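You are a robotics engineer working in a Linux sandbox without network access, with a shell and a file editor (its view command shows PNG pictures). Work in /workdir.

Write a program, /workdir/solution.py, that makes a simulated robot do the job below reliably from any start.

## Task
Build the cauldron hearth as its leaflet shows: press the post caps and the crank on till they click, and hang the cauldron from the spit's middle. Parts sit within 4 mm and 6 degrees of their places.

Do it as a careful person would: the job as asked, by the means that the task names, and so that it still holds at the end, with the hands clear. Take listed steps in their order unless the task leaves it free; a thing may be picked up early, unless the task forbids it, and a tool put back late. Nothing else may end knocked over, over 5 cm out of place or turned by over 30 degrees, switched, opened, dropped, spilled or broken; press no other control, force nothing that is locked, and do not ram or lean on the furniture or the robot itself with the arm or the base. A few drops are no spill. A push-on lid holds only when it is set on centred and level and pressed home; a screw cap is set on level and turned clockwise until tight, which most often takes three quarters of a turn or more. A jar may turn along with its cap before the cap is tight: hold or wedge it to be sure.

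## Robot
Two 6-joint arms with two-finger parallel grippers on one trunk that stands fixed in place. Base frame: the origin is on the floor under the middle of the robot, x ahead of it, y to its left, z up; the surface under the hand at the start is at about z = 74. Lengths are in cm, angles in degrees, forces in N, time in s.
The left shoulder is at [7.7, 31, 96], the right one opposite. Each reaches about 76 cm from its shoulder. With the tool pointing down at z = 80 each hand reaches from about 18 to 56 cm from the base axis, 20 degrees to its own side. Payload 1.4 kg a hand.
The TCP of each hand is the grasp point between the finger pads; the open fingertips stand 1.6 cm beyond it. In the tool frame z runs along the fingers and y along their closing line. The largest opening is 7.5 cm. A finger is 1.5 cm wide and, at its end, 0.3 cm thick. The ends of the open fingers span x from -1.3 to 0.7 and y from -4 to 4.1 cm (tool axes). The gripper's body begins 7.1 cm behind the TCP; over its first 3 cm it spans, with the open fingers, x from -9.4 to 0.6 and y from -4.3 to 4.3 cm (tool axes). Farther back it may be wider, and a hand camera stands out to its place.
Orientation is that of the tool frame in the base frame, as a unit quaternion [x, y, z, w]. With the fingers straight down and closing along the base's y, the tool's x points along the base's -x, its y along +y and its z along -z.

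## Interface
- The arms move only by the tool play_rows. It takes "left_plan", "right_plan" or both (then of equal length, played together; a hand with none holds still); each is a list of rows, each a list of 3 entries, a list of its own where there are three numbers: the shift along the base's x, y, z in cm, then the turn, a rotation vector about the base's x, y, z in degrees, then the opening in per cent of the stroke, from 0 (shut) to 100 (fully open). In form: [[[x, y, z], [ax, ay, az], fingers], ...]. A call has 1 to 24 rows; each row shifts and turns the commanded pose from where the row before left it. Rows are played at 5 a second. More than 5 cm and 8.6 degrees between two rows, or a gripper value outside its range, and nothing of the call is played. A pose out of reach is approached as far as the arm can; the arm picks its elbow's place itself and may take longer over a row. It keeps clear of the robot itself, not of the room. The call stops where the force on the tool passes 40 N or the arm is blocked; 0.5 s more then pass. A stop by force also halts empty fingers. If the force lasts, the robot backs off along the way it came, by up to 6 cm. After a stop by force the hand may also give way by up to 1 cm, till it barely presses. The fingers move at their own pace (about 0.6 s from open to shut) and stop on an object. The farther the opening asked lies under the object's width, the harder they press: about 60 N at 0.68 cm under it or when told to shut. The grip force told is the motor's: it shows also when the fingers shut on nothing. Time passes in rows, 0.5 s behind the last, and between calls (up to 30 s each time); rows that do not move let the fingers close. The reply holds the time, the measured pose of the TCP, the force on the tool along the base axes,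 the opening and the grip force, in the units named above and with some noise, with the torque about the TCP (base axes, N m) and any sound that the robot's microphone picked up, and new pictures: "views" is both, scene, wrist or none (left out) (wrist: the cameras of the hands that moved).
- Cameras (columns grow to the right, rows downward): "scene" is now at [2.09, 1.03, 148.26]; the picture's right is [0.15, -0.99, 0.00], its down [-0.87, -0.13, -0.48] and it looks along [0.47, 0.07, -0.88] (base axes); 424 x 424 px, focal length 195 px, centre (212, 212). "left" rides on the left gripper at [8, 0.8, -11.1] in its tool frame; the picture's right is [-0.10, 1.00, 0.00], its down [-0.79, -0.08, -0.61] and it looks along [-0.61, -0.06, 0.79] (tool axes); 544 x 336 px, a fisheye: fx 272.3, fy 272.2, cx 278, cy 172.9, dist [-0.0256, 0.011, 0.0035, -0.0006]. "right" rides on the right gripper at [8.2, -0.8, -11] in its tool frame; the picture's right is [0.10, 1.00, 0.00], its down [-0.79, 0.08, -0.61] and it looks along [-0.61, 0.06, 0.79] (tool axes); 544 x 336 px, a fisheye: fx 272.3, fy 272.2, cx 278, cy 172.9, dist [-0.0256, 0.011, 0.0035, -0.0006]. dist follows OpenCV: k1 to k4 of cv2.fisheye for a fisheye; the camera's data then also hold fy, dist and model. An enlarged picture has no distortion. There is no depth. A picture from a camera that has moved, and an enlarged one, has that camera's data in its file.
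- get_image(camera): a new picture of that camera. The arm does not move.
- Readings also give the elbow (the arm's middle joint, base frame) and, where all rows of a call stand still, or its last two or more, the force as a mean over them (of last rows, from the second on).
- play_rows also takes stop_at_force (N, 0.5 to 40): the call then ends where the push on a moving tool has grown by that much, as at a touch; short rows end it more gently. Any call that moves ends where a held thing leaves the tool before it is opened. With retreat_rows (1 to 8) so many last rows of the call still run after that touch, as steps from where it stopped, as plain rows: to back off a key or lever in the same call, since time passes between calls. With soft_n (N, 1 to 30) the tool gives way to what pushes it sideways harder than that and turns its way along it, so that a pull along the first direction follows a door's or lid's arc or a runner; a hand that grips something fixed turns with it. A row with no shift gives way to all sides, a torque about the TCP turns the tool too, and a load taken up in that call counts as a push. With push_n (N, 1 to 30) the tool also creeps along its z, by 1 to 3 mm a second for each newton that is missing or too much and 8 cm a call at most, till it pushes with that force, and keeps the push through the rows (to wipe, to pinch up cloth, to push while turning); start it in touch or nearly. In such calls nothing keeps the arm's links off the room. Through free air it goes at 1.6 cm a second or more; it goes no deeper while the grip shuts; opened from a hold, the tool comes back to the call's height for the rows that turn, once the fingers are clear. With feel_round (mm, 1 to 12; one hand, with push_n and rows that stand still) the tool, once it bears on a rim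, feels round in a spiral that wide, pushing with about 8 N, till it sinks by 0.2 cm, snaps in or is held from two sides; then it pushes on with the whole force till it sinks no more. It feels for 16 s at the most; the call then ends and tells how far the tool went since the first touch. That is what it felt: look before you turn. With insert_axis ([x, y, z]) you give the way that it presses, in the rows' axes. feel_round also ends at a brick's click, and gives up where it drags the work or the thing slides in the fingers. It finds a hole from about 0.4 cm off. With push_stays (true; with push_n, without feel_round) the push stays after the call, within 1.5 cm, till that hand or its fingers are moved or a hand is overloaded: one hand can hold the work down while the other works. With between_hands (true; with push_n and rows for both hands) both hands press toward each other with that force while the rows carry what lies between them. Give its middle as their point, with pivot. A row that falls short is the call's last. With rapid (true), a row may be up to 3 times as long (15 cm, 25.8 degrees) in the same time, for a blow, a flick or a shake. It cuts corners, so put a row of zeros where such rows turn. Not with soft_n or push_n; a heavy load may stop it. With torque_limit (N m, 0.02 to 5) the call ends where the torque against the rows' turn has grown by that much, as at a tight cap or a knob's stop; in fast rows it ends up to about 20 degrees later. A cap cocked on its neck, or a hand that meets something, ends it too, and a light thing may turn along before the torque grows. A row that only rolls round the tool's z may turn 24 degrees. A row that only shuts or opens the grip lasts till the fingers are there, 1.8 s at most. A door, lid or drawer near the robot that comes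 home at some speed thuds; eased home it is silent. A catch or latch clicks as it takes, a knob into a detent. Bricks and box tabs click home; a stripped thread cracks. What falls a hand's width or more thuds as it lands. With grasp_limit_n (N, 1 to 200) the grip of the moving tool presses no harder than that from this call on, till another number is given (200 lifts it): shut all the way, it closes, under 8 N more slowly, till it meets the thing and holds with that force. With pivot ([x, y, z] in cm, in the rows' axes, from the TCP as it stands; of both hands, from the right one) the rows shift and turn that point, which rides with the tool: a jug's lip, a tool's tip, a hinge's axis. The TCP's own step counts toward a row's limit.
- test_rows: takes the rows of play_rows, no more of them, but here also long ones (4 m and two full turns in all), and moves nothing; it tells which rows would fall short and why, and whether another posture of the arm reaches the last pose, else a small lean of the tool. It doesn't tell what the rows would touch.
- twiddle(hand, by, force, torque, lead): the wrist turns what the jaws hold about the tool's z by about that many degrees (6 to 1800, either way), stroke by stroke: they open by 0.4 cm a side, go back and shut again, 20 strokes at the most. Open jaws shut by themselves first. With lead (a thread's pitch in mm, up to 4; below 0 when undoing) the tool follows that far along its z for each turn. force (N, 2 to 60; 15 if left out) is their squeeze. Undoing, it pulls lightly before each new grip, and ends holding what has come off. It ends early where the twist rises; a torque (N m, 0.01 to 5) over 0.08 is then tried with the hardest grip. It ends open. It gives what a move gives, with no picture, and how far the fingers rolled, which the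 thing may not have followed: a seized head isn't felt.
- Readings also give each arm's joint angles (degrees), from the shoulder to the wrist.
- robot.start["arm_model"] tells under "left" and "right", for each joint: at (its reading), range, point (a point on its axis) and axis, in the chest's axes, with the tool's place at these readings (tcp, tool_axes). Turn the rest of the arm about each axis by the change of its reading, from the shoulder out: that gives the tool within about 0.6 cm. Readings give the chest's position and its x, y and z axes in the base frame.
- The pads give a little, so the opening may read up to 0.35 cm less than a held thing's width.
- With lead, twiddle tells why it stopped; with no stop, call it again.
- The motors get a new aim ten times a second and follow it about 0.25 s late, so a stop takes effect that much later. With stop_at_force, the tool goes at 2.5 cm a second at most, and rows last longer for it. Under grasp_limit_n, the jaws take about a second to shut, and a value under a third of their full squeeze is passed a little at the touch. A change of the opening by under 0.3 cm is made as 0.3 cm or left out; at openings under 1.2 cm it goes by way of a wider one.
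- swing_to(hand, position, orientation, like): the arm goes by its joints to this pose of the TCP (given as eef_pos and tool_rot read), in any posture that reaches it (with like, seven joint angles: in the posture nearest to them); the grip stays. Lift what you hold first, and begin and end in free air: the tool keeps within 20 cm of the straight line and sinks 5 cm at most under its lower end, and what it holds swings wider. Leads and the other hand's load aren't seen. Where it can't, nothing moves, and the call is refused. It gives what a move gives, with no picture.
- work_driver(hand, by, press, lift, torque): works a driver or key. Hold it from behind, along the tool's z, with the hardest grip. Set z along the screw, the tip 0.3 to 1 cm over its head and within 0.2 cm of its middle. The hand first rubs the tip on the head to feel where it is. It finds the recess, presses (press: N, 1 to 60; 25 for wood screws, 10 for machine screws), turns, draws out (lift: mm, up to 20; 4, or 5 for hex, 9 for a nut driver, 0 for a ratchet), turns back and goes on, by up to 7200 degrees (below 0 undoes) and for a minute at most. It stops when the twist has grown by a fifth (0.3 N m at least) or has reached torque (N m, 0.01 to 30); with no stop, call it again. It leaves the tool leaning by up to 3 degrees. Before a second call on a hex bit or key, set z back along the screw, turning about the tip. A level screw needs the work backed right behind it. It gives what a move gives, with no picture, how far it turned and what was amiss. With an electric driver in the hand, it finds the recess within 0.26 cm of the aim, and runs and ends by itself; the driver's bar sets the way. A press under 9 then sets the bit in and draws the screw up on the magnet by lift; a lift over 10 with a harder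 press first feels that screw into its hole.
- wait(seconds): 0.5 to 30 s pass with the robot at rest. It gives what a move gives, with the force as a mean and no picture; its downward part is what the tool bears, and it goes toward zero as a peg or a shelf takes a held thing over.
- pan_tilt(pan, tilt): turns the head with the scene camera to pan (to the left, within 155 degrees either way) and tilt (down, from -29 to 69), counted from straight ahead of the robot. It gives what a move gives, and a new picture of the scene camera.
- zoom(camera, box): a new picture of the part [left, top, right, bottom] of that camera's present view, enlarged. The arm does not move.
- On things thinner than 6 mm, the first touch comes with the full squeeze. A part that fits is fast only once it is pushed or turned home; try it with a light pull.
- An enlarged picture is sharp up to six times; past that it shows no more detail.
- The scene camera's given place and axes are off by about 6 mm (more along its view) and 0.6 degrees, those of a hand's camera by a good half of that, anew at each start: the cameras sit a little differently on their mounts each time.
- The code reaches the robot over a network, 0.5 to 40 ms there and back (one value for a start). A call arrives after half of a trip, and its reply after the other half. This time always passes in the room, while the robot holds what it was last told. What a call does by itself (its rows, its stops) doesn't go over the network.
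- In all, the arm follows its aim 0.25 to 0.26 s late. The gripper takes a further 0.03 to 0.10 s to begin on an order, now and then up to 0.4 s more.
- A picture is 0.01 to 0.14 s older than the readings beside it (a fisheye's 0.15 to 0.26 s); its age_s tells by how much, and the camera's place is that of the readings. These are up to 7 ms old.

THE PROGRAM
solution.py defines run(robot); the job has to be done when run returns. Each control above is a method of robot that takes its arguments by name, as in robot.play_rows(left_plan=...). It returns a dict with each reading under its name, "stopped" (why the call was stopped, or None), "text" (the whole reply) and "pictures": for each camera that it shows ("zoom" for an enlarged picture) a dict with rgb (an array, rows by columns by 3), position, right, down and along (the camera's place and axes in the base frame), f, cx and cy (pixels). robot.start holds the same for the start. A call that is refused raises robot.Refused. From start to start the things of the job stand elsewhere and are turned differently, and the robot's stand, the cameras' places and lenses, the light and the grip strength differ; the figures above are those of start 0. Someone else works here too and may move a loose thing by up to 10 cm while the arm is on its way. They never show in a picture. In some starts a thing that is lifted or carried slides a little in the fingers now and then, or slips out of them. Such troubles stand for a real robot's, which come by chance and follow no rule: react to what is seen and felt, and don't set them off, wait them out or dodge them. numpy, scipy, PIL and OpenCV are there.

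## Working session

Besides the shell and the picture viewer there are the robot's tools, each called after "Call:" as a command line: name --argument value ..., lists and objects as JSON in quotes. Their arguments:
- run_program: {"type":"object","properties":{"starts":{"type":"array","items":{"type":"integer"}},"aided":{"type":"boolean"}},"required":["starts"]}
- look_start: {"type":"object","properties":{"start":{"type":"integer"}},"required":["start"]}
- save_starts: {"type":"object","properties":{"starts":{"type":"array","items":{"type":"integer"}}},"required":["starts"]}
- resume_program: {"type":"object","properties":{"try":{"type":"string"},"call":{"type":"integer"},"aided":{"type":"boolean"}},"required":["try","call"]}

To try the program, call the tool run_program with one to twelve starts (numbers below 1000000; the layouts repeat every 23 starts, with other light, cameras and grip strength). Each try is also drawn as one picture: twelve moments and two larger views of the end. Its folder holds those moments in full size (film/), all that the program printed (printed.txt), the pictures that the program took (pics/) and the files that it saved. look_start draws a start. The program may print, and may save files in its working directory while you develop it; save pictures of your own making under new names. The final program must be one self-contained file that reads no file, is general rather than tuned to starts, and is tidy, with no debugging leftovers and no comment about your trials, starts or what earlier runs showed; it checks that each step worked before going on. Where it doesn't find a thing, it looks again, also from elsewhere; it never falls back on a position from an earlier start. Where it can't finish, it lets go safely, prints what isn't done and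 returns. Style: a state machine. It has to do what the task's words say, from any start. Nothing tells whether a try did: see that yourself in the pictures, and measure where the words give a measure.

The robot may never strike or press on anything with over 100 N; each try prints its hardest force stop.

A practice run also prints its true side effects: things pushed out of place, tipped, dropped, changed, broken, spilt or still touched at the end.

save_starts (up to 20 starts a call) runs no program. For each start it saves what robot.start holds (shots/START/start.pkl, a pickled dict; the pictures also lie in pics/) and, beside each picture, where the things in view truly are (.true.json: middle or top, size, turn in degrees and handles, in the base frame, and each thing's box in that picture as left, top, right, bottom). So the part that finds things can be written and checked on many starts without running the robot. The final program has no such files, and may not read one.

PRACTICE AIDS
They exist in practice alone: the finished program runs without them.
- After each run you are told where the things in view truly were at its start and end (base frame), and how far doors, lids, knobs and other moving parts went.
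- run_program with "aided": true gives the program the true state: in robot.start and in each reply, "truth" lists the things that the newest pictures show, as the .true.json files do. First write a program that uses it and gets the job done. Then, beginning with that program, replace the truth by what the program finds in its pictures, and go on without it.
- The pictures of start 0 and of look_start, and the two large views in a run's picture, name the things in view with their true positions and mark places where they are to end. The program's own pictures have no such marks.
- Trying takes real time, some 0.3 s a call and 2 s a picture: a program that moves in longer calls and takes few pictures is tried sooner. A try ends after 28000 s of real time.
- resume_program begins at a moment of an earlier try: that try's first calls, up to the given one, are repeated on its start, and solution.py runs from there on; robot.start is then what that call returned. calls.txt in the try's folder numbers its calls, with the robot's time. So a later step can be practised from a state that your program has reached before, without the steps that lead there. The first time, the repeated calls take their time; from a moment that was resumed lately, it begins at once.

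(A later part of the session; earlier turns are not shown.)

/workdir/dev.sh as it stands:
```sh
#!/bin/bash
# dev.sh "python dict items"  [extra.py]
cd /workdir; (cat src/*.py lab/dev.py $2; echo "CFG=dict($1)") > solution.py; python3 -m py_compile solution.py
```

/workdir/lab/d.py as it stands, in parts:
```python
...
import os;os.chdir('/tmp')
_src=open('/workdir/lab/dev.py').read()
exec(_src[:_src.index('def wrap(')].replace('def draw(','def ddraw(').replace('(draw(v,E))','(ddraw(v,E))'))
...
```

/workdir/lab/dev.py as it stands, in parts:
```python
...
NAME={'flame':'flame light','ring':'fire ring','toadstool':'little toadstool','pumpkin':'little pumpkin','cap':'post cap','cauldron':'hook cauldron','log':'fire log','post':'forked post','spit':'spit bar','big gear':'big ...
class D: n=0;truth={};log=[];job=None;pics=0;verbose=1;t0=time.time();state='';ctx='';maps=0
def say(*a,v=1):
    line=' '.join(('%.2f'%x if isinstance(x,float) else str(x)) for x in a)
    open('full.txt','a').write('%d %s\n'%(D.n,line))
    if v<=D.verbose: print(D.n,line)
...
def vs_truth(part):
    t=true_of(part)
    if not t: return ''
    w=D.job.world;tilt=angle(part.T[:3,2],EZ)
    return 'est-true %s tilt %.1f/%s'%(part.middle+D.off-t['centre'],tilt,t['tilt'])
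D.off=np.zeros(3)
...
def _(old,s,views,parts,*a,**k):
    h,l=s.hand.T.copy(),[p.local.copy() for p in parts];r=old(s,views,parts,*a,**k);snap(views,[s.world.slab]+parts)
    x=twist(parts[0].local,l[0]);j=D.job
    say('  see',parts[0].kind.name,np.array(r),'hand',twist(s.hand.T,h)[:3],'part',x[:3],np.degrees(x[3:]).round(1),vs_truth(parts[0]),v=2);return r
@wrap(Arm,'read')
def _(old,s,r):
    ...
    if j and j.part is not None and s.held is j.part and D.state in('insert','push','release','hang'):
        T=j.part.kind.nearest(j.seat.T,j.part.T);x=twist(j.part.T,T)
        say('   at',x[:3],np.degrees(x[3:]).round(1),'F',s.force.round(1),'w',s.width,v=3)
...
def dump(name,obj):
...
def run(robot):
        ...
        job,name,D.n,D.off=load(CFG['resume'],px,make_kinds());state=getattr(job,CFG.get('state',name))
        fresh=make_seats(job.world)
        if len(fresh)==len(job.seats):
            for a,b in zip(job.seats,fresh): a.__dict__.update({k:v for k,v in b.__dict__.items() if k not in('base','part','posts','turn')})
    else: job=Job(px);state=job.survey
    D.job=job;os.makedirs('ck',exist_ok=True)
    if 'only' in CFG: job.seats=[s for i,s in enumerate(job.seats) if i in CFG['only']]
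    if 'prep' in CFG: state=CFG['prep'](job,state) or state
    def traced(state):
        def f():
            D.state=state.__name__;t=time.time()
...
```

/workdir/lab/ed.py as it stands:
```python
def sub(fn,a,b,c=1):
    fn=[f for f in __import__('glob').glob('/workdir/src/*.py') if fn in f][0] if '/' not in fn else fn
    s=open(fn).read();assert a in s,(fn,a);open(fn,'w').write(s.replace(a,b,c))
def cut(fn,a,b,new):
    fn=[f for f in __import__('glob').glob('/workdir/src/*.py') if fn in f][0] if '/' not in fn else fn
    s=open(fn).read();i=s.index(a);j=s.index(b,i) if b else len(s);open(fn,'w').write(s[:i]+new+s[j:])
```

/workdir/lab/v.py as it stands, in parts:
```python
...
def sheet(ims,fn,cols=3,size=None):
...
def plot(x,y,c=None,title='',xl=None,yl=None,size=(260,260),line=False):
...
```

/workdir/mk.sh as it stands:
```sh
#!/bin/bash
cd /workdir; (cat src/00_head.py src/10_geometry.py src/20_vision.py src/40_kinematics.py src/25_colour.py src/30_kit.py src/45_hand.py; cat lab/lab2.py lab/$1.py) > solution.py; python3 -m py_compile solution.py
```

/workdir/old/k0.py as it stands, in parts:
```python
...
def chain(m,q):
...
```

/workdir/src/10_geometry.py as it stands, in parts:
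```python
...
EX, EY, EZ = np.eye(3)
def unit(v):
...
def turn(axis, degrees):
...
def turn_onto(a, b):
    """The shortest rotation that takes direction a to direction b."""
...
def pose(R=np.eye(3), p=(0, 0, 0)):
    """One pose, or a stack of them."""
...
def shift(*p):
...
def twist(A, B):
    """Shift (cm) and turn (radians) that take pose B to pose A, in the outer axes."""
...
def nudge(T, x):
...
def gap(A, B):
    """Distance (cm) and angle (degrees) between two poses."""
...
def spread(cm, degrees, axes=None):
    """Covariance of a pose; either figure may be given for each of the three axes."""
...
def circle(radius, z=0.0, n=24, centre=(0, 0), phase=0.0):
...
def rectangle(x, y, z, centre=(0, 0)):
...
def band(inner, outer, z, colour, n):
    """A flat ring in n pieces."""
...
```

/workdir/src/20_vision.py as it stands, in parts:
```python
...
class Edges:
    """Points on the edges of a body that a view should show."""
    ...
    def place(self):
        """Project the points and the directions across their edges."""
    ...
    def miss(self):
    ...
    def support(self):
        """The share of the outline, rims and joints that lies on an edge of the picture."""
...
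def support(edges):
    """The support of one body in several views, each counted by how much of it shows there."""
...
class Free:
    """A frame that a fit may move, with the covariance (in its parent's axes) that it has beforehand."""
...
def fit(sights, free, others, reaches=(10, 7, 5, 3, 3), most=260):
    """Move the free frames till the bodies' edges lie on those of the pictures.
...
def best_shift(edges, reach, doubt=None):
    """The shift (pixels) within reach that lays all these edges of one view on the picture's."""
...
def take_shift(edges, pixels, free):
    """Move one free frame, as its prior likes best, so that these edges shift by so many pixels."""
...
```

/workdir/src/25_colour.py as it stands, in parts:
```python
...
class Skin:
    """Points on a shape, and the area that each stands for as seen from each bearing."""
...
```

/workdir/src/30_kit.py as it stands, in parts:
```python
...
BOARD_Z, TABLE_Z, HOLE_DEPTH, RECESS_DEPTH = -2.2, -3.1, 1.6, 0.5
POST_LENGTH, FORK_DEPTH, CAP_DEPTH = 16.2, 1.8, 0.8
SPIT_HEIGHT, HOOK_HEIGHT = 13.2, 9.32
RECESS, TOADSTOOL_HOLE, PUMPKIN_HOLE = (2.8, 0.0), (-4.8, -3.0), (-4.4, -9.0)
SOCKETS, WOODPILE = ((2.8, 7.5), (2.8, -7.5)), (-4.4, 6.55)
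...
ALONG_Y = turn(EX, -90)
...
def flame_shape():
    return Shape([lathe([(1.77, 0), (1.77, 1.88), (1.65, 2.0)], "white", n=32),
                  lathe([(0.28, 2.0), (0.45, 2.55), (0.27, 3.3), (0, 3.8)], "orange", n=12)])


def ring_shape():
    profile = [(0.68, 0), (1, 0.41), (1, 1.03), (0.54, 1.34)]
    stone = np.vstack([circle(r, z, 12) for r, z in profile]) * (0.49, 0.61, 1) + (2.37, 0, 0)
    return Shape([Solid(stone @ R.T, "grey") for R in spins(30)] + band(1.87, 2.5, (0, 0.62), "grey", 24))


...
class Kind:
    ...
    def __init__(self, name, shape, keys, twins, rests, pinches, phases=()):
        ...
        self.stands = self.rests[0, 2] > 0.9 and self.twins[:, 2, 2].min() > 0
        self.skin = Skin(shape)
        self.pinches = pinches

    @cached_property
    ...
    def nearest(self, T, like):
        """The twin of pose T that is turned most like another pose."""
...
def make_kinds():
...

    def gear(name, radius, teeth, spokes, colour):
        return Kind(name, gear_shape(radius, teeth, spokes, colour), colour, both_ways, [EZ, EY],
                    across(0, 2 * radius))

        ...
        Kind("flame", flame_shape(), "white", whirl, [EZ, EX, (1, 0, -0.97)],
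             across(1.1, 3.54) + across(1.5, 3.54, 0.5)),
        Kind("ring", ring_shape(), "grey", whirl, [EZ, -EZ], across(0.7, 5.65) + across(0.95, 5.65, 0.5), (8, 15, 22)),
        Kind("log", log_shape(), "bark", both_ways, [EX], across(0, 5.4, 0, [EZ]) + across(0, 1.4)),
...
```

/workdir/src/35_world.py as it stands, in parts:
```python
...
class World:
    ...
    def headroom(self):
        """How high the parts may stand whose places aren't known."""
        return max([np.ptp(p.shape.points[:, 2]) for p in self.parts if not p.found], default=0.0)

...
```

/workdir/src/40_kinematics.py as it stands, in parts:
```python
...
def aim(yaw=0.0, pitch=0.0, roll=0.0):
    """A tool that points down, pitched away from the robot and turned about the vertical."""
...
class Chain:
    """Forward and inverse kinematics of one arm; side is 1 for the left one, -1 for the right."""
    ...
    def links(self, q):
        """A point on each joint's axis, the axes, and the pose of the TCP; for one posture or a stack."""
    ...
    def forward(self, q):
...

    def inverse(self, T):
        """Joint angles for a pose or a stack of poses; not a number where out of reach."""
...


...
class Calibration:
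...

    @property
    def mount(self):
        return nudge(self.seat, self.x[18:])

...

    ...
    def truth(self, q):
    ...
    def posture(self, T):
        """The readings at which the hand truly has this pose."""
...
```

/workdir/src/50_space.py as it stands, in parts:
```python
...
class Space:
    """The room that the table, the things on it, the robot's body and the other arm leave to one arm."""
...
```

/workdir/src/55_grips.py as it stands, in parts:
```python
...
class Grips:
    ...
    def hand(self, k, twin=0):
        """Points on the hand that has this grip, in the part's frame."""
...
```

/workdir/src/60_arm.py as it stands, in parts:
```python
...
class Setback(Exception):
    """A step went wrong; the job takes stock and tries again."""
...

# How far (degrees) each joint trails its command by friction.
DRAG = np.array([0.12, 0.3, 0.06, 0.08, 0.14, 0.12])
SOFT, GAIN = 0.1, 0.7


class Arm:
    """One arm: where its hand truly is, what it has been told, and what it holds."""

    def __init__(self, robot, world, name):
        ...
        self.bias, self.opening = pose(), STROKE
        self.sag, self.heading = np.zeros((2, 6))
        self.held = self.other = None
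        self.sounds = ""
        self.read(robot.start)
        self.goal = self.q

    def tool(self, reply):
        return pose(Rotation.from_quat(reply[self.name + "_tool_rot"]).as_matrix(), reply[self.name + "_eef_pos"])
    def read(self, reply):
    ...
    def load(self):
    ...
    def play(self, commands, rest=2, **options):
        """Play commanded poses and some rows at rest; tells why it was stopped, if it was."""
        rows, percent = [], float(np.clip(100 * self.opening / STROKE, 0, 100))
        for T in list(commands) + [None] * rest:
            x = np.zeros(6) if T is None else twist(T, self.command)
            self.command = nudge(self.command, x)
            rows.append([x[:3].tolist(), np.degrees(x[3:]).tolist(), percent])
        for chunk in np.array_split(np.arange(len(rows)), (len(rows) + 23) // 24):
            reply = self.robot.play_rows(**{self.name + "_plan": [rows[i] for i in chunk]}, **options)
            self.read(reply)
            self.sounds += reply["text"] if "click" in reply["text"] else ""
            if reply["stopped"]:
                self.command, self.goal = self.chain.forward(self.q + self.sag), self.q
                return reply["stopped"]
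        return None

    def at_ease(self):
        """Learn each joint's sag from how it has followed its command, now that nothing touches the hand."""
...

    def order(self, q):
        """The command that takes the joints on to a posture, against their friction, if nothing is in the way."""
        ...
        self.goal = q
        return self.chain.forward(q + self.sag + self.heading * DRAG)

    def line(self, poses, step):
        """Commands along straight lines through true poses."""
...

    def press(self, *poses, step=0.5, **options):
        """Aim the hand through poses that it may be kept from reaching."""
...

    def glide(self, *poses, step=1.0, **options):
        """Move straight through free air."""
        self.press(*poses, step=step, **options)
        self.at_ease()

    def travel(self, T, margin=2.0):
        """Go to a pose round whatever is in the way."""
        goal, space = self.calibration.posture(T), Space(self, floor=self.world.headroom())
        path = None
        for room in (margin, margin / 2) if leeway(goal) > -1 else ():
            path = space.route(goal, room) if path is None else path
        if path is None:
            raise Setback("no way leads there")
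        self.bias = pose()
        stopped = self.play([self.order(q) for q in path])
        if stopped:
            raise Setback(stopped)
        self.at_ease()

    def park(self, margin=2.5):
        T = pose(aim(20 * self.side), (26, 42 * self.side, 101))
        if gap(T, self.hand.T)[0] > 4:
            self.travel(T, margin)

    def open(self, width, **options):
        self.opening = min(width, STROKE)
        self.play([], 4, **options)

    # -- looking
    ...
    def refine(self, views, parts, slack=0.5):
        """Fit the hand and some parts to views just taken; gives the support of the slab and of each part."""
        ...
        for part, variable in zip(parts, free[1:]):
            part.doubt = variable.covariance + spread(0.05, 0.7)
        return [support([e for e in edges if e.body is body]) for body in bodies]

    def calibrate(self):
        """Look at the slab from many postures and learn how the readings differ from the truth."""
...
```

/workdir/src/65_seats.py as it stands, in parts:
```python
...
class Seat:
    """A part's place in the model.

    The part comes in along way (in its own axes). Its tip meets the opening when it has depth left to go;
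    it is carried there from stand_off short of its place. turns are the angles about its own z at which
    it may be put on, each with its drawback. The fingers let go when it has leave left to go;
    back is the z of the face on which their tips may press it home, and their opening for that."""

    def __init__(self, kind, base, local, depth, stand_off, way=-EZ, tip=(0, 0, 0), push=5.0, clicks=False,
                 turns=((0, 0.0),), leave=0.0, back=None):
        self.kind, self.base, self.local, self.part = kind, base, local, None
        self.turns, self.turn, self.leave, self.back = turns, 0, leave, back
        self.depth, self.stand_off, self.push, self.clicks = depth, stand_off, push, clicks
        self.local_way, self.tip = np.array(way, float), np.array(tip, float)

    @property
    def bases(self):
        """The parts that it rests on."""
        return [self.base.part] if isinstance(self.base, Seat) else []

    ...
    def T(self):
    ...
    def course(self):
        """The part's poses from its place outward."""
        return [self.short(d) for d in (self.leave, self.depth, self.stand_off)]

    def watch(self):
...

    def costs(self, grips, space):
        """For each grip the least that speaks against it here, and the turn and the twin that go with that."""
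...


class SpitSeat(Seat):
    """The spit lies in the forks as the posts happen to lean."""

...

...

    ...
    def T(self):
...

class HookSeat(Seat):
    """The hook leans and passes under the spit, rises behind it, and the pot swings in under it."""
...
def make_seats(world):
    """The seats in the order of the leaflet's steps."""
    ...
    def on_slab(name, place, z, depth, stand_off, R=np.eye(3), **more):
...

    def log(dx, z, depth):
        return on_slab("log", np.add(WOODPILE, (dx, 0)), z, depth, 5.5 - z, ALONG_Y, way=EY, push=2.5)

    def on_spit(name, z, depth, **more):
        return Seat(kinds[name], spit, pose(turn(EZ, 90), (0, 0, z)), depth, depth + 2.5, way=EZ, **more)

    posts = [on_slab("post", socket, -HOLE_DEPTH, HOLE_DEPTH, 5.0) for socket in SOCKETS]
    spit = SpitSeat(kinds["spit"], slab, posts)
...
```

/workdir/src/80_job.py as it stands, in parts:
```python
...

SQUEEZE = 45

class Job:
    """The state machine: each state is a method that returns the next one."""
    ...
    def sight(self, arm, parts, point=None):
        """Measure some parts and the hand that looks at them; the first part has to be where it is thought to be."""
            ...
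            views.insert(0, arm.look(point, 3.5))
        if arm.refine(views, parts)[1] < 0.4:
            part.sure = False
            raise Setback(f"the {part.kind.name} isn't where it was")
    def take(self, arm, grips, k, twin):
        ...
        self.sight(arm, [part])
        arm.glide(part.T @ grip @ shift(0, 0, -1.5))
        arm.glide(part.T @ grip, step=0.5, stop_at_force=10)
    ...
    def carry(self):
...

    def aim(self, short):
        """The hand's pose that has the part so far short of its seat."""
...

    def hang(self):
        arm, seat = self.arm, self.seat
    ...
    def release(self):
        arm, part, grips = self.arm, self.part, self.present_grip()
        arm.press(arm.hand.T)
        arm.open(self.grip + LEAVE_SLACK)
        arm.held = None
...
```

Call:
run_program --starts '[3]'

```text
start 3: the program ran to its end; ended at 896 s after 590 calls; force stops 0; side effects: none; picture: runs/020_start3/film.png
truly, at the start (base frame, cm): flame light middle [54.4, 20.9, 76.8], turned -25.0 degrees; fire ring middle [29.8, 44.9, 75.6], turned 95.0 degrees; forked post middle [51.1, 42.0, 83.0], turned -90.0 degrees; forked post middle [51.1, 36.2, 83.0], turned 0.0 degrees; spit bar middle [39.8, -18.0, 76.5], turned -90.0 degrees; big spit gear middle [50.3, -11.9, 77.4], turned 180.0 degrees; little spit gear middle [50.3, -6.4, 76.6], turned 180.0 degrees; hook cauldron middle [29.7, 29.2, 79.9], turned -87.0 degrees; fire log middle [29.5, 21.5, 75.6], turned 178.0 degrees; fire log middle [29.5, 12.0, 75.6], turned 178.0 degrees; fire log middle [29.5, 2.5, 75.6], turned 178.0 degrees; little pumpkin middle [30.4, -9.9, 77.2], turned -91.0 degrees; little toadstool middle [39.1, -14.2, 77.4], turned 7.0 degrees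; post cap middle [54.6, 49.5, 75.1], turned 95.0 degrees; post cap middle [54.7, 37.6, 76.0], turned 114.0 degrees; spit crank middle [42.2, -9.0, 75.7], turned 0.0 degrees
truly, at the end (base frame, cm): flame light middle [54.4, 20.9, 76.8], turned -25.0 degrees; fire ring middle [29.8, 44.9, 75.6], turned 95.0 degrees; forked post middle [51.1, 42.0, 83.0], turned -90.0 degrees; forked post middle [51.1, 36.2, 83.0], turned 0.0 degrees; spit bar middle [39.8, -18.0, 76.5], turned -90.0 degrees; big spit gear middle [50.3, -11.9, 77.4], turned 180.0 degrees; little spit gear middle [50.3, -6.4, 76.6], turned 180.0 degrees; hook cauldron middle [29.7, 29.2, 79.9], turned -87.0 degrees; fire log middle [29.5, 21.5, 75.6], turned 178.0 degrees; fire log middle [29.5, 12.0, 75.6], turned 178.0 degrees; fire log middle [29.5, 2.5, 75.6], turned 178.0 degrees; little pumpkin middle [30.4, -9.9, 77.2], turned -91.0 degrees; little toadstool middle [39.1, -14.2, 77.4], turned 7.0 degrees; post cap middle [54.6, 49.5, 75.1], turned 95.0 degrees; post cap middle [54.7, 37.6, 76.0], turned 114.0 degrees; spit crank middle [42.2, -9.0, 75.7], turned 0.0 degrees
0.1 0.7 0.12 [0.1  0.09 0.07 0.06 0.07 0.07 0.07] [0.17 0.14 0.14 0.08 0.1  0.15 0.13] 0.035
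0.25 0.7 0.12 [0.11 0.09 0.06 0.05 0.07 0.09 0.06] [0.16 0.16 0.09 0.09 0.07 0.19 0.1 ] 0.032
0.1 1 0.0 [0.2  0.08 0.06 0.07 0.07 0.14 0.09] [0.44 0.17 0.13 0.16 0.16 0.21 0.31] 0.03
0.25 0.4 0.144 [0.09 0.1  0.08 0.07 0.06 0.07 0.06] [0.21 0.18 0.09 0.11 0.09 0.15 0.08] 0.036
0.05 0.5 0.08399999999999999 [0.11 0.08 0.07 0.06 0.07 0.08 0.07] [0.21 0.14 0.08 0.07 0.08 0.19 0.14] 0.032
590 end 213s
```

```bash
cd /workdir && cat > /tmp/a.py <<'E'
exec(open('/workdir/lab/v.py').read())
R=[]
for run in ('017_start3','018_start3','020_start3'):
  for n,a,st,q,cmd,F,M,w in pickle.load(open(f'/workdir/runs/{run}/log.pkl','rb')):
    C=Chain(1 if a=='left' else -1);P,A,T=C.links(q)
    tau=np.cross(A,(T[:3,3]-P)/100)@F+A@M
    R.append(np.r_[a=='left',C.inverse(cmd)-q,-tau])
R=np.array(R);ims=[]
for j in range(6):
    x,y=R[:,1+j],R[:,7+j];print(j+1,np.polyfit(x,y,1),1/np.polyfit(y,x,1)[0],np.corrcoef(x,y)[0,1]);ims.append(plot(x,y,R[:,0],f'J{j+1} tau vs lag',size=(260,260)))
sheet(ims,'/tmp/o.png',6)
E
python3 /tmp/a.py
```

```text
1 [0.01 0.01] 0.7816116597435682 0.11153459333259234
2 [0.01 0.04] 7.383058424224125 0.033123850044695
3 [0.06 0.02] 1.3350398187682944 0.21725265796885748
4 [-0.02 -0.  ] -1.2664871746129232 -0.13179828308049815
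5 [ 0. -0.] 0.7162489377445852 0.045834475102199033
6 [0. 0.] 0.12704661968711467 0.058468463687299244
```

```bash
cd /workdir && python3 - <<'E'
exec(open('lab/ed.py').read())
sub('60_arm','\nSOFT, GAIN = 0.1, 0.7','')
sub('60_arm','GAIN *','0.6 *');sub('60_arm','/ SOFT,','/ 0.15,')
E
ls runs/017_start3/ck | tr '\n' ' '
cat > lab/x1.py <<'E'
def fix(job):
    for a in job.arms:
        if not hasattr(a,'sag'): a.sag,a.heading=np.zeros((2,6));a.goal=a.q
def prep(job,state):
    fix(job);out=[];S=job.world.slab.T
    for arm,R in ((job.arms[0],aim(-30,25,0)),(job.arms[1],aim(30,10,25))):
        arm.other.park();arm.open(0)
        T=pose(R,carry(S,(0,-3*arm.side-1,0)))@shift(0,0,-1.6)
        arm.travel(shift(0,0,3)@T);arm.glide(shift(0,0,.5)@T)
        for d in [(0,0,-z) for z in (.5,1,2,3,4)]+[(x,y,-3) for x,y in((1,0),(-1,0),(0,0),(0,1.5),(0,-1.5),(0,0))]+[(0,0,-z) for z in (2,1)]:
            arm.press(shift(d)@T);arm.play([],4);out.append(D.log[-1]);print(d,arm.force.round(1),twist(arm.hand.T,T)[:3],np.degrees(twist(arm.hand.T,T)[3:]).round(1))
        arm.glide(shift(0,0,4)@T);arm.park()
    pickle.dump(out,open('out.pkl','wb'));return lambda:None
E
./dev.sh "v=1,prep=prep,resume='/workdir/runs/017_start3/ck/0104_choose.pkl'" lab/x1.py
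```

```text
0052_inspect.pkl 0104_choose.pkl 0115_carry.pkl 0117_insert.pkl 0135_push.pkl 0140_choose.pkl 0151_carry.pkl 0154_insert.pkl 0169_push.pkl 0178_choose.pkl 0189_carry.pkl 0191_insert.pkl 0205_push.pkl 0214_choose.pkl 0224_carry.pkl 0226_insert.pkl 0241_push.pkl 0249_choose.pkl 0259_carry.pkl 0261_insert.pkl 0277_push.pkl 0282_choose.pkl 0294_carry.pkl 0296_insert.pkl 0339_push.pkl 0349_choose.pkl 0360_carry.pkl 0362_insert.pkl 0382_push.pkl 0390_choose.pkl 0400_carry.pkl 0403_insert.pkl 0456_recover.pkl 
```

Call:
resume_program --try "017_start3" --call 104 --aided true

```text
start 3: the program crashed; ended at 284 s after 33 calls; force stops 0; side effects: none; picture: runs/021_start3/film.png
truly, at the start (base frame, cm): flame light middle [54.4, 20.9, 76.8], turned -25.0 degrees; fire ring middle [29.8, 44.9, 75.6], turned 95.0 degrees; forked post middle [51.1, 42.0, 83.0], turned -90.0 degrees; forked post middle [51.1, 36.2, 83.0], turned 0.0 degrees; spit bar middle [39.8, -18.0, 76.5], turned -90.0 degrees; big spit gear middle [50.3, -11.9, 77.4], turned 180.0 degrees; little spit gear middle [50.3, -6.4, 76.6], turned 180.0 degrees; hook cauldron middle [29.7, 29.2, 79.9], turned -87.0 degrees; fire log middle [29.5, 21.5, 75.6], turned 178.0 degrees; fire log middle [29.5, 12.0, 75.6], turned 178.0 degrees; fire log middle [29.5, 2.5, 75.6], turned 178.0 degrees; little pumpkin middle [30.4, -9.9, 77.2], turned -91.0 degrees; little toadstool middle [39.1, -14.2, 77.4], turned 7.0 degrees; post cap middle [54.6, 49.5, 75.1], turned 95.0 degrees; post cap middle [54.7, 37.6, 76.0], turned 114.0 degrees; spit crank middle [42.2, -9.0, 75.7], turned 0.0 degrees
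truly, at the end (base frame, cm): flame light middle [54.5, 20.9, 76.8], turned -25.0 degrees; fire ring middle [29.9, 44.9, 75.6], turned 95.0 degrees; forked post middle [51.2, 42.0, 83.0], turned -90.0 degrees; forked post middle [51.2, 36.2, 83.0], turned 0.0 degrees; spit bar middle [39.9, -18.0, 76.5], turned -90.0 degrees; big spit gear middle [50.4, -11.9, 77.4], turned 180.0 degrees; little spit gear middle [50.4, -6.4, 76.6], turned 180.0 degrees; hook cauldron middle [29.8, 29.2, 79.9], turned -87.0 degrees; fire log middle [29.6, 21.5, 75.6], turned 178.0 degrees; fire log middle [29.6, 12.0, 75.6], turned 178.0 degrees; fire log middle [29.6, 2.5, 75.6], turned 177.0 degrees; little pumpkin middle [30.5, -9.9, 77.2], turned -91.0 degrees; little toadstool middle [39.2, -14.2, 77.4], turned 7.0 degrees; post cap middle [54.6, 49.5, 75.1], turned 95.0 degrees; post cap middle [54.8, 37.6, 76.0], turned 114.0 degrees; spit crank middle [42.3, -9.0, 75.7], turned 0.0 degrees
(0, 0, -0.5) [-1.4  0.8  5.8] [ 0.09 -0.1   0.2 ] [-0.1 -0.2  0.1]
(0, 0, -1) [-2.2  1.2  8.8] [ 0.1  -0.1   0.16] [-0.1 -0.2  0.1]
(0, 0, -2) [-4.3  2.3 13.2] [ 0.12 -0.08  0.09] [-0.2 -0.3  0.1]
(0, 0, -3) [-6.7  4.  19.7] [ 0.12 -0.12 -0.02] [-0.2 -0.3  0.1]
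(0, 0, -4) [-9.   5.2 24.5] [ 0.14 -0.12 -0.08] [-0.2 -0.3  0.1]
(1, 0, -3) [-8.3  3.6 16.8] [ 0.41 -0.06  0.01] [-0.4  1.  -0.1]
(-1, 0, -3) [-4.9  3.7 17.6] [ 0.12 -0.33  0.02] [-0.8 -2.3 -0. ]
(0, 0, -3) [-8.   3.7 18. ] [ 0.32 -0.13 -0.01] [-0.4 -1.2  0.2]
(0, 1.5, -3) [-5.4  1.  15.8] [0.37 0.07 0.  ] [-3.1 -0.8 -0.9]
(0, -1.5, -3) [-7.2  6.3 19.8] [ 0.23 -0.54  0.  ] [ 1.7 -0.6  0.4]
(0, 0, -3) [-5.9  2.8 17.5] [ 0.37 -0.19  0.02] [-0.3 -0.9  0.1]
(0, 0, -2) [-3.3  1.4 11. ] [ 0.41 -0.17  0.11] [-0.4 -1.   0.1]
(0, 0, -1) [-1.3  0.3  5.5] [ 0.4  -0.15  0.21] [-0.4 -0.8  0.1]
Traceback (most recent call last):
  File "solution.py", line 2272, in run
    if 'prep' in CFG: state=CFG['prep'](job,state) or state
                            ~~~~~~~~~~~^^^^^^^^^^^
  File "solution.py", line 2299, in prep
    arm.travel(shift(0,0,3)@T);arm.glide(shift(0,0,.5)@T)
    ~~~~~~~~~~^^^^^^^^^^^^^^^^
  File "solution.py", line 1594, in travel
    raise Setback("no way leads there")
<run_path>.Setback: no way leads there
```

```bash
cd /workdir && ls runs/021_start3; grep -c . runs/021_start3/full.txt; cat > /tmp/a.py <<'E'
exec(open('/workdir/lab/v.py').read())
C=Chain(1);T=pose(aim(-30,25,0),(42.84,7.41,77.1))@shift(0,0,-1.6)
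rows=[((0,0,-.5),(-1.4,.8,5.8),(.09,-.1,.2),(-.1,-.2,.1)),((0,0,-1),(-2.2,1.2,8.8),(.1,-.1,.16),(-.1,-.2,.1)),((0,0,-2),(-4.3,2.3,13.2),(.12,-.08,.09),(-.2,-.3,.1)),((0,0,-3),(-6.7,4,19.7),(.12,-.12,-.02),(-.2,-.3,.1)),((0,0,-4),(-9,5.2,24.5),(.14,-.12,-.08),(-.2,-.3,.1)),((1,0,-3),(-8.3,3.6,16.8),(.41,-.06,.01),(-.4,1,-.1)),((-1,0,-3),(-4.9,3.7,17.6),(.12,-.33,.02),(-.8,-2.3,0)),((0,0,-3),(-8,3.7,18),(.32,-.13,-.01),(-.4,-1.2,.2)),((0,1.5,-3),(-5.4,1,15.8),(.37,.07,0),(-3.1,-.8,-.9)),((0,-1.5,-3),(-7.2,6.3,19.8),(.23,-.54,0),(1.7,-.6,.4)),((0,0,-3),(-5.9,2.8,17.5),(.37,-.19,.02),(-.3,-.9,.1)),((0,0,-2),(-3.3,1.4,11),(.41,-.17,.11),(-.4,-1,.1)),((0,0,-1),(-1.3,.3,5.5),(.4,-.15,.21),(-.4,-.8,.1))]
X=[];Y=[]
for d,F,p,r in rows:
    U=nudge(T,np.r_[p,np.radians(r)]);q=C.inverse(U);P,A,_=C.links(q);X.append(C.inverse(shift(d)@T)-q);Y.append(-np.cross(A,carry(U,(0,0,1.6))-P)@np.array(F)/100)
X,Y=np.array(X),np.array(Y);print(np.c_[X,Y])
for j in range(6): print(j+1,np.polyfit(X[:,j],Y[:,j],1)*[57.3,1])
E
python3 /tmp/a.py
```

```text
calls.txt
ck
film
film.png
pics
printed.txt
solution.py
[[-0.07  0.86  0.46 -1.1  -0.09 -0.15 -0.02  2.1   0.9  -0.    0.   -0.  ]
 [-0.06  1.49  0.7  -1.98 -0.09 -0.14 -0.06  3.17  1.33 -0.02  0.01 -0.  ]
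 [-0.01  2.91  0.91 -3.46 -0.04 -0.1  -0.12  4.55  1.54 -0.3   0.04 -0.01]
 [-0.06  4.22  1.23 -5.1  -0.06 -0.15 -0.04  6.68  2.07 -0.58 -0.    0.01]
 [-0.04  5.66  1.49 -6.78 -0.05 -0.14 -0.12  8.17  2.28 -0.89  0.03  0.  ]
 [-0.14  4.67  0.63 -5.95  0.76 -0.39 -0.54  5.29  0.82 -1.15  0.26 -0.06]
 [ 0.23  3.83  1.52 -2.97 -0.39  0.45  0.25  6.16  2.28 -0.13 -0.15  0.04]
 [-0.06  4.41  0.65 -3.82 -0.37 -0.11 -0.44  5.83  1.27 -0.85  0.15 -0.03]
 [-0.48  3.85  1.43 -3.02  2.23 -0.63 -0.85  5.59  2.17 -0.05  0.47 -0.11]
 [ 0.56  4.53  0.75 -5.68 -1.52  0.88  0.67  6.46  1.42 -1.06 -0.42  0.11]
 [-0.05  4.16  1.28 -4.51 -0.26 -0.05 -0.3   6.06  2.06 -0.35  0.1  -0.02]
 [ 0.02  2.82  0.9  -2.65 -0.2   0.   -0.23  3.92  1.53 -0.08  0.08 -0.02]
 [ 0.08  1.45  0.71 -1.27 -0.08  0.01 -0.18  2.05  0.97  0.08  0.07 -0.02]]
1 [83.86 -0.14]
2 [69.44  0.9 ]
3 [80.38  0.22]
4 [12.43  0.39]
5 [12.66  0.05]
6 [ 7.41 -0.  ]grep: runs/021_start3/full.txt: No such file or directory
```

```bash
cd /workdir
python3 - <<'E'
exec(open('lab/ed.py').read())
sub('30_kit','''(0.49, 0.61, 1) + (2.37, 0, 0)''','(0.5, 0.625, 1.026) + (2.43, 0, 0)')
sub('30_kit','band(1.87, 2.5, (0, 0.62)','band(1.92, 2.56, (0, 0.64)')
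sub('30_kit','across(0.7, 5.65) + across(0.95, 5.65, 0.5)','across(0.7, 5.75) + across(0.95, 5.75, 0.5)')
sub('30_kit','[(1.77, 0), (1.77, 1.88), (1.65, 2.0)]','[(1.75, 0), (1.75, 1.88), (1.63, 2.0)]')
sub('30_kit','across(1.1, 3.54) + across(1.5, 3.54, 0.5)','across(1.1, 3.5) + across(1.5, 3.5, 0.5)')
sub('30_kit','across(0, 2 * radius))','across(0, 2 * radius) + across(0.4, 2 * radius, 0.5))')
sub('30_kit','''        self.skin = Skin(shape)
''','''        self.skin = Skin(shape)
        self.height = np.ptp(shape.points @ self.rests.T, axis=0).max()
''')
sub('35_world','np.ptp(p.shape.points[:, 2]) for','p.kind.height for')
sub('40_kinematics','''    def inverse(self, T):''','''    def torques(self, q, point, force):
        """The joints' torques (N m) with which a point of the tool bears with a force."""
        points, axes, T = self.links(q)
        return np.cross(axes, carry(T, point) - points) @ force / 100

    def inverse(self, T):''')
A='60_arm'
sub(A,'''# How far (degrees) each joint trails its command by friction.
DRAG = np.array([0.12, 0.3, 0.06, 0.08, 0.14, 0.12])''','''# How far (degrees) each joint trails its command by friction, and for each N m of load.
DRAG = np.array([0.12, 0.3, 0.06, 0.08, 0.14, 0.12])
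GIVE = np.degrees(1 / np.array([80, 80, 80, 11, 11, 10]))''')
sub(A,'self.sounds = ""','self.clicked = False')
cut(A,'        for T in list(commands)','        for chunk in','''        for T in list(commands) + [None] * rest:
            x = np.zeros(6) if T is None else twist(T, self.command)
            self.command = nudge(self.command, x)
            n = int(max(np.linalg.norm(x[:3]) / 4.8, np.degrees(np.linalg.norm(x[3:])) / 8.3)) + 1
            rows += [[(x[:3] / n).tolist(), np.degrees(x[3:] / n).tolist(), percent]] * n
''')
sub(A,'self.sounds += reply["text"] if "click" in reply["text"] else ""','self.clicked |= "click" in reply["text"]')
cut(A,'            if reply["stopped"]:','    def at_ease','''            if reply["stopped"]:
                self.command, self.goal = self.chain.forward(self.q + self.sag), self.q
                raise Setback(reply["stopped"])

''')
sub(A,'"""Play commanded poses and some rows at rest; tells why it was stopped, if it was."""','"""Play commanded poses and some rows at rest."""')
sub(A,'def order(self, q):','def order(self, q, torques=0.0):')
sub(A,'self.heading * DRAG)','self.heading * DRAG + torques * GIVE)')
cut(A,'    def press(self','    def travel','''    def glide(self, *poses, step=1.0, **options):
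        """Move straight through free air."""
        self.play(self.line(poses, step), 3, **options)
        self.at_ease()

    def settle(self, T, point=(0, 0, 0), within=0.06, tries=5):
        """Glide to a pose, and again till a point of the tool has come close enough to its place."""
        for _ in range(tries):
            self.glide(T, step=0.6)
            if np.linalg.norm(carry(self.hand.T, point) - carry(T, point)) < within:
                break

    def bear(self, point, *stages):
        """Work in touch. Each stage is a pose to aim at, the force with which a point of the tool
        is to bear on what it meets there, and the rows to take for it."""
        commands, start = [], self.bias @ self.calibration.truth(self.goal)
        for T, force, rows in stages:
            for k in np.arange(1, rows + 1) / rows:
                q = self.calibration.posture(inverse(self.bias) @ nudge(start, k * twist(T, start)))
                commands.append(self.order(q, self.chain.torques(q, point, (1 - k) * self.effort + k * force)))
            start, self.effort = T, force * np.ones(3)
        self.play(commands, 3)

    def relax(self):
        """Stop bearing on anything, and stay."""
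        self.bear((0, 0, 0), (self.hand.T, 0, 1 + int(np.linalg.norm(self.effort) / 4)))

''')
sub(A,'''        stopped = self.play([self.order(q) for q in path])
        if stopped:
            raise Setback(stopped)
''','''        self.play([self.order(q) for q in path])
''')
sub(A,"self.sag, self.heading = np.zeros((2, 6))","self.sag, self.heading, self.effort = np.zeros(6), np.zeros(6), np.zeros(3)")
sub(A,"self.command, self.goal = self.chain.forward(self.q + self.sag), self.q\n","self.command, self.goal, self.effort = self.chain.forward(self.q + self.sag), self.q, np.zeros(3)\n")
sub(A,"        self.goal = self.q\n\n    def order","        self.goal, self.effort = self.q, np.zeros(3)\n\n    def order")
sub(A,"part.doubt = variable.covariance + spread(0.05, 0.7)","part.doubt = variable.covariance + (SLIDE if part is self.held else spread(0.05, 0.7))")
sub(A,"\n\nclass Arm:","\n# How far a part may slide in the fingers from one look to the next.\nSLIDE = spread((0.1, 0.03, 0.1), (0.6, 1.5, 0.6))\n\n\nclass Arm:")
sub(A,'    def calibrate(self):','''    def regain(self, views):
        """Find the held part again after it has slid far in the fingers; gives its support."""
        part, things, fits = self.held, self.world.things(), []
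        before, pad = part.local, shift(0, 0, 0.7)
        for degrees in (0, 7, -7, 15, -15, 25, -25, 37, -37, 50, -50):
            for outward in (0, 0.7):
                part.local = pad @ pose(turn(EY, degrees), (0, 0, outward)) @ inverse(pad) @ before
                free = Free(part, spread((0.4, 0.05, 0.4), (3, 6, 3)))
                edges = [Edges(views[-1], part, things)]
                take_shift(edges, best_shift(edges, 27), free)
                edges = fit([(view, part) for view in views], [free], things, (12, 8, 5, 3), 150)
                fits.append((support(edges), part.local, free.covariance + SLIDE))
        backing, part.local, part.doubt = max(fits, key=lambda f: f[0])
        return backing

    def calibrate(self):''')
S='65_seats'
cut(S,'    The part comes in along way','    @property\n    def bases','''    The part comes in along way (in its own axes). Its tip meets the opening when it has depth left to go;
    it is carried there from stand_off short of its place and pushed in with push newtons. turns are the
    angles about its own z at which it may be put on, each with its drawback. lows are the sides that may
    lead when it has to enter leaning. back is the z of the face on which fingertips may press it home,
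    and their opening for that."""

    def __init__(self, kind, base, local, depth, stand_off, way=-EZ, tip=(0, 0, 0), push=3.0, clicks=False,
                 turns=((0, 0.0),), lows=(), back=None):
        self.kind, self.base, self.local, self.part = kind, base, local, None
        self.turns, self.turn, self.lows, self.back = turns, 0, np.reshape(lows, (-1, 3)), back
        self.depth, self.stand_off, self.push, self.clicks = depth, stand_off, push, clicks
        self.local_way, self.tip = np.array(way, float), np.array(tip, float)
        self.setbacks = 0

''')
sub(S,'(self.leave, self.depth, self.stand_off)','(0, self.depth, self.stand_off)')
sub(S,'    def costs(self, grips','''    def miss(self, part):
        """How far (cm) a part lies short of its place and beside it, and by how many degrees it is turned."""
        T = self.kind.nearest(self.T, part.T)
        off = carry(T, self.kind.shape.centre) - part.middle
        return off @ self.way, np.linalg.norm(np.cross(off, self.way)), gap(T, part.T)[1]

    def holds(self, part):
        short, beside, turned = self.miss(part)
        return np.hypot(short, beside) < 0.33 and turned < 5

    def costs(self, grips''')
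sub(S,'class SpitSeat(Seat):','''class LogSeat(Seat):
    """A log may roll between the pins; the second goes beside the first, the third on both."""

    def __init__(self, kind, slab, below):
        z, depth = (1.91, 0.5) if len(below) == 2 else (0.7, 1.9)
        super().__init__(kind, slab, pose(ALONG_Y, (*WOODPILE, z)), depth, 5.5 - z, way=EY, push=1.0)
        self.below = below

    @property
    def bases(self):
        return [seat.part for seat in self.below]

    @property
    def T(self):
        across = [log.local[0, 3] - WOODPILE[0] for log in self.bases if log]
        x = (0.71, -0.71 * np.sign(sum(across) + 1e-9), sum(across) / 2)[len(self.below)]
        return self.base.T @ shift(x, 0, 0) @ self.local

    def holds(self, part):
        x, y, z = np.abs(part.local[:3, 3] - self.local[:3, 3])
        return super().holds(part) if self.below else x < 0.9 and np.hypot(y, z) < 0.3 and self.miss(part)[2] < 20


class SpitSeat(Seat):''')
cut(S,'    def log(dx','    def on_spit','')
cut(S,'    posts = [on_slab',None,'''    logs = []
    for _ in range(3):
        logs.append(LogSeat(kinds["log"], slab, logs[:]))
    corners, rim = rectangle(0.54, 0.72, 0), circle(0.3, 0, 8)
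    posts = [on_slab("post", socket, -HOLE_DEPTH, HOLE_DEPTH, 5.0, lows=corners) for socket in SOCKETS]
    spit = SpitSeat(kinds["spit"], slab, posts)
    hook = inverse(pose(ALONG_Y)) @ pose(turn(EZ, 180), (0, 0, -HOOK_HEIGHT))
    return [on_slab("flame", RECESS, -RECESS_DEPTH, RECESS_DEPTH, 4.5),
            on_slab("ring", RECESS, 0, 2.0 - RECESS_DEPTH, 5.5),
            *logs,
            on_slab("toadstool", TOADSTOOL_HOLE, -HOLE_DEPTH, HOLE_DEPTH, 4.5, lows=rim),
            on_slab("pumpkin", PUMPKIN_HOLE, -HOLE_DEPTH, HOLE_DEPTH, 4.5, lows=rim),
            *posts, spit,
            *[Seat(kinds["cap"], post, shift(0, 0, POST_LENGTH - CAP_DEPTH), CAP_DEPTH, 3.5, clicks=True,
                   back=(1.34, 1.2)) for post in posts],
            on_spit("big gear", -9.23, 2.76, tip=(0, 0, 0.39), push=1.5, back=(-0.39, 3.7)),
            on_spit("little gear", -10.03, 1.96, tip=(0, 0, 0.39), push=1.5, back=(-0.39, 2.2)),
            on_spit("crank", -10.45, 1.15, push=2.5, clicks=True, back=(-1.61, 0),
                    turns=[(a, abs(a) / 45) for a in (0, 45, -45, 90, -90, 135, -135)]),
            HookSeat(kinds["cauldron"], spit, hook, 1.0, 4.0, tip=(0, 0, HOOK_HEIGHT), turns=((0, 0.0), (180, 25.0)))]
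''')
J='80_job'
sub(J,'SQUEEZE = 45','SQUEEZE, LEAN, HARDEST_PUSH = 45, 14, 33')
sub(J,'''        if arm.refine(views, parts)[1] < 0.4:
''','''        backing = arm.refine(views, parts)[1]
        if backing < 0.6 and part is arm.held:
            backing = arm.regain(views)
        if backing < 0.4:
''')
cut(J,'        arm.glide(part.T @ grip @ shift(0, 0, -1.5))','        arm.open(0','''        arm.settle(part.T @ grip @ shift(0, 0, -1.5), within=0.15)
        arm.glide(part.T @ grip, step=0.5, stop_at_force=10)
''')
cut(J,'    def aim(self, short)','    def hang(self)','''    def aim(self, short, low=None, back=0.0):
        """The hand's pose that has the part so far short of its seat, perhaps leaning toward low and set back."""
        T = self.part.kind.nearest(self.seat.short(short), self.part.T)
        if low is not None:
            tip = carry(T, self.seat.tip)
            T = pose(turn(np.cross(low, self.seat.way), LEAN), tip - back * low) @ shift(-tip) @ T
        return T @ inverse(self.part.local)

    @property
    def tip(self):
        return carry(self.part.local, self.seat.tip)

    def left_to_go(self):
        return float((carry(self.seat.T, self.seat.tip) - carry(self.arm.hand.T, self.tip)) @ self.seat.way)

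    def engaged(self):
        return self.left_to_go() < self.seat.depth - min(0.45, 0.55 * self.seat.depth)

    def sight_seat(self):
        self.sight(self.arm, [self.part] + self.seat.bases, self.seat.watch()[0])

    def lows(self):
        """The sides toward which the part can lean at the opening, the best first."""
        lows = self.seat.lows @ self.seat.T[:3, :3].T
        if not len(lows):
            return []
        hands = np.array([self.aim(self.seat.depth - 0.2, low) for low in lows])
        cost = Space(self.arm, alone=True).cost(hands, self.arm.width, 0.3)
        cost -= 2 * np.abs(unit(lows) @ self.arm.hand.T[:3, 1])
        return [lows[i] for i in np.argsort(cost) if np.isfinite(cost[i])]

    def insert(self):
        arm, seat = self.arm, self.seat
        self.sight_seat()
        lows = self.lows()[:3] or [None]
        for attempt in range(6):
            low = lows[attempt % len(lows)]
            arm.glide(self.aim(seat.depth + 1.3, low, 1))
            for short in (0.7, 0.4):
                self.sight_seat()
                arm.settle(self.aim(seat.depth + short, low, 1), self.tip, 0.1)
            if low is None:
                self.slip_in(attempt)
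            else:
                self.lean_in(low)
            if self.engaged():
                return self.push
            arm.relax()
            arm.glide(shift(-seat.way) @ arm.hand.T)
            self.sight_seat()
        raise Setback(f"the {self.part.kind.name} doesn't go in")

    def slip_in(self, attempt):
        """Go straight in; if the part is held up, rub it to and fro."""
        arm, seat = self.arm, self.seat
        inside = self.aim(max(seat.depth - 0.6, 0))
        arm.bear(self.tip, (inside, 0, 4))
        if not self.engaged():
            sides = circle(2.0, 0, 5, phase=40 * attempt)[[0, 2, 4, 1, 3]] @ turn_onto(EZ, seat.way).T
            for side in sides:
                arm.bear(self.tip, (inside, side, 2), (inside, 0, 2))
                if self.engaged():
                    break

    def lean_in(self, low):
        """Dip the low edge into the opening, slide it up to the wall and stand the part upright."""
        arm, seat, way = self.arm, self.seat, self.seat.way
        side, across = unit(low), unit(np.cross(way, low))
        leaning, upright = self.aim(seat.depth, low), self.aim(seat.depth - 0.3)
        arm.bear(self.tip, (self.aim(seat.depth, low, 1), 0, 2), (self.aim(seat.depth, low, 1), 2.5 * way, 2))
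        arm.bear(self.tip, *[(leaning, 2.5 * way + push * side + rub * across, 2)
                             for push, rub in ((1.5, 0), (2.5, 1), (3, -1), (3, 1), (3, -1), (3, 0))])
        arm.bear(self.tip, (upright, 3.5 * way + 1.5 * side, 8), (self.aim(seat.depth - 0.7), 2.5 * way, 3))

    def push(self):
        """Take the part down to its seat; a cap is pushed till it clicks."""
        arm, seat = self.arm, self.seat
        arm.clicked = False
        while self.left_to_go() > 0.6:
            before = self.left_to_go()
            arm.bear(self.tip, (self.aim(before - 0.5), 0.5 * seat.push * seat.way, 3))
            if before - self.left_to_go() < 0.15:
                break
        arm.bear(self.tip, (self.aim(max(self.left_to_go() - 0.6, 0)), 0, 3))
        self.sight_seat()
        home = self.aim(max(self.left_to_go() - 0.6, 0))
        arm.bear(self.tip, (home, 0, 2), (home, seat.push * seat.way, 2))
        if seat.clicks and seat.way[2] < -0.9:
            for force in range(6, HARDEST_PUSH + 1, 3):
                if not arm.clicked:
                    arm.bear(self.tip, (self.aim(self.left_to_go()), force * seat.way, 2))
        return self.release

''')
sub(J,'''        arm.press(arm.hand.T)
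''','''        arm.relax()
''')
E
python3 - <<'E'
import re
exec(open('/workdir/lab/ed.py').read())
D='/workdir/lab/dev.py'
sub(D,"""    return 'est-true %s tilt %.1f/%s'%(part.middle+D.off-t['centre'],tilt,t['tilt'])""","""    e=part.middle+D.off-t['centre'];a=D.job.arm if part.parent is not w.slab else D.arm;r=part.middle-(a.hand.T@a.calibration.mount)[:3,3] if a else EZ
    return 'e %s tilt %.1f/%s ray %.1f%%'%(e,tilt,t['tilt'],100*(e@r)/(r@r))""")
sub(D,"class D: n=0;","class D: n=0;arm=None;")
sub(D,"    h,l=s.hand.T.copy()","    D.arm=s;h,l=s.hand.T.copy()")
sub(D,"    say('  see',parts[0].kind.name,np.array(r),'hand',twist(s.hand.T,h)[:3],'part',x[:3],np.degrees(x[3:]).round(1),vs_truth(parts[0]),v=2);return r","    say('  see',parts[0].kind.name,np.array(r),'h %.2f'%gap(s.hand.T,h)[0],'p %.2f %.1f'%gap(parts[0].local,l[0]),vs_truth(parts[0]),v=2);return r")
sub(D,"T=j.part.kind.nearest(j.seat.T,j.part.T);x=twist(j.part.T,T)","T=j.part.kind.nearest(j.seat.T,j.part.T);x=twist(j.part.T@shift(j.seat.tip),T@shift(j.seat.tip))")
sub(D,"    line=' '.join(('%.2f'%x if isinstance(x,float) else str(x)) for x in a)","    line=' '.join(' '.join(('%.2f'%x if isinstance(x,float) else str(x)) for x in a).replace('[ ','[').replace(' ]',']').split())")
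sub(D,"        fresh=make_seats(job.world)\n        if len(fresh)==len(job.seats):\n            for a,b in zip(job.seats,fresh): a.__dict__.update({k:v for k,v in b.__dict__.items() if k not in('base','part','posts','turn')})","""        fresh=make_seats(job.world)
        for a,b in zip(job.seats,fresh):
            b.part,b.turn=a.part,a.turn
            if a.part: a.part.seat=b
            if job.seat is a: job.seat=b
        job.seats=fresh
        for o,f in zip([job]+job.arms,[Job(px)]+Job(px).arms):
            for k,v in f.__dict__.items(): o.__dict__.setdefault(k,v)
        for a in job.arms: a.goal=a.q""")
E
./dev.sh "v=1,resume='/workdir/runs/017_start3/ck/0282_choose.pkl'"
```

```text
(no output)
```

Call:
resume_program --try "017_start3" --call 282 --aided true

```text
start 3: the program crashed; ended at 480 s after 0 calls; force stops 0; side effects: none; picture: runs/022_start3/film.png
truly, at the start (base frame, cm): flame light middle [54.4, 20.9, 76.8], turned -25.0 degrees; fire ring middle [29.8, 44.9, 75.6], turned 95.0 degrees; forked post middle [51.1, 42.0, 83.0], turned -90.0 degrees; forked post middle [51.1, 36.2, 83.0], turned 0.0 degrees; spit bar middle [39.8, -18.0, 76.5], turned -90.0 degrees; big spit gear middle [50.3, -11.9, 77.4], turned 180.0 degrees; little spit gear middle [50.3, -6.4, 76.6], turned 180.0 degrees; hook cauldron middle [29.7, 29.2, 79.9], turned -87.0 degrees; fire log middle [29.5, 21.5, 75.6], turned 178.0 degrees; fire log middle [29.5, 12.0, 75.6], turned 178.0 degrees; fire log middle [29.5, 2.5, 75.6], turned 178.0 degrees; little pumpkin middle [30.4, -9.9, 77.2], turned -91.0 degrees; little toadstool middle [39.1, -14.2, 77.4], turned 7.0 degrees; post cap middle [54.6, 49.5, 75.1], turned 95.0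 degrees; post cap middle [54.7, 37.6, 76.0], turned 114.0 degrees; spit crank middle [42.2, -9.0, 75.7], turned 0.0 degrees
truly, at the end (base frame, cm): flame light middle [46.1, 12.0, 78.4], turned -43.0 degrees; fire ring middle [46.9, 11.3, 78.8], turned -45.0 degrees; forked post middle [51.1, 42.0, 83.0], turned -90.0 degrees; forked post middle [51.1, 36.2, 83.0], turned 0.0 degrees; spit bar middle [39.8, -18.0, 76.5], turned -90.0 degrees; big spit gear middle [50.3, -11.9, 77.4], turned 180.0 degrees; little spit gear middle [50.3, -6.4, 76.6], turned 180.0 degrees; hook cauldron middle [29.7, 29.2, 79.9], turned -88.0 degrees; fire log middle [39.6, 18.3, 77.8], turned 173.0 degrees; fire log middle [38.2, 18.6, 77.8], turned 0.0 degrees; fire log middle [38.9, 18.2, 78.9], turned 2.0 degrees; little pumpkin middle [30.4, -9.9, 77.2], turned -91.0 degrees; little toadstool middle [39.1, -14.2, 77.4], turned 7.0 degrees; post cap middle [54.6, 49.5, 75.1], turned 95.0 degrees; post cap middle [54.7, 37.6, 76.0], turned 114.0 degrees; spit crank middle [42.2, -9.0, 75.7], turned 0.0 degrees
Traceback (most recent call last):
  File "solution.py", line 2380, in run
    for o,f in zip([job]+job.arms,[Job(px)]+Job(px).arms):
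                                   ~~~^^^^
  File "solution.py", line 2017, in __init__
    self.arms = [Arm(robot, self.world, name) for name in ("left", "right")]
                 ~~~^^^^^^^^^^^^^^^^^^^^^^^^^
  File "solution.py", line 1510, in __init__
    self.lens = {key: robot.start["pictures"][name][key] for key in ("f", "cx", "cy")}
                      ~~~~~~~~~~~~~~~~~~~~~~~^^^^^^
KeyError: 'left'
```

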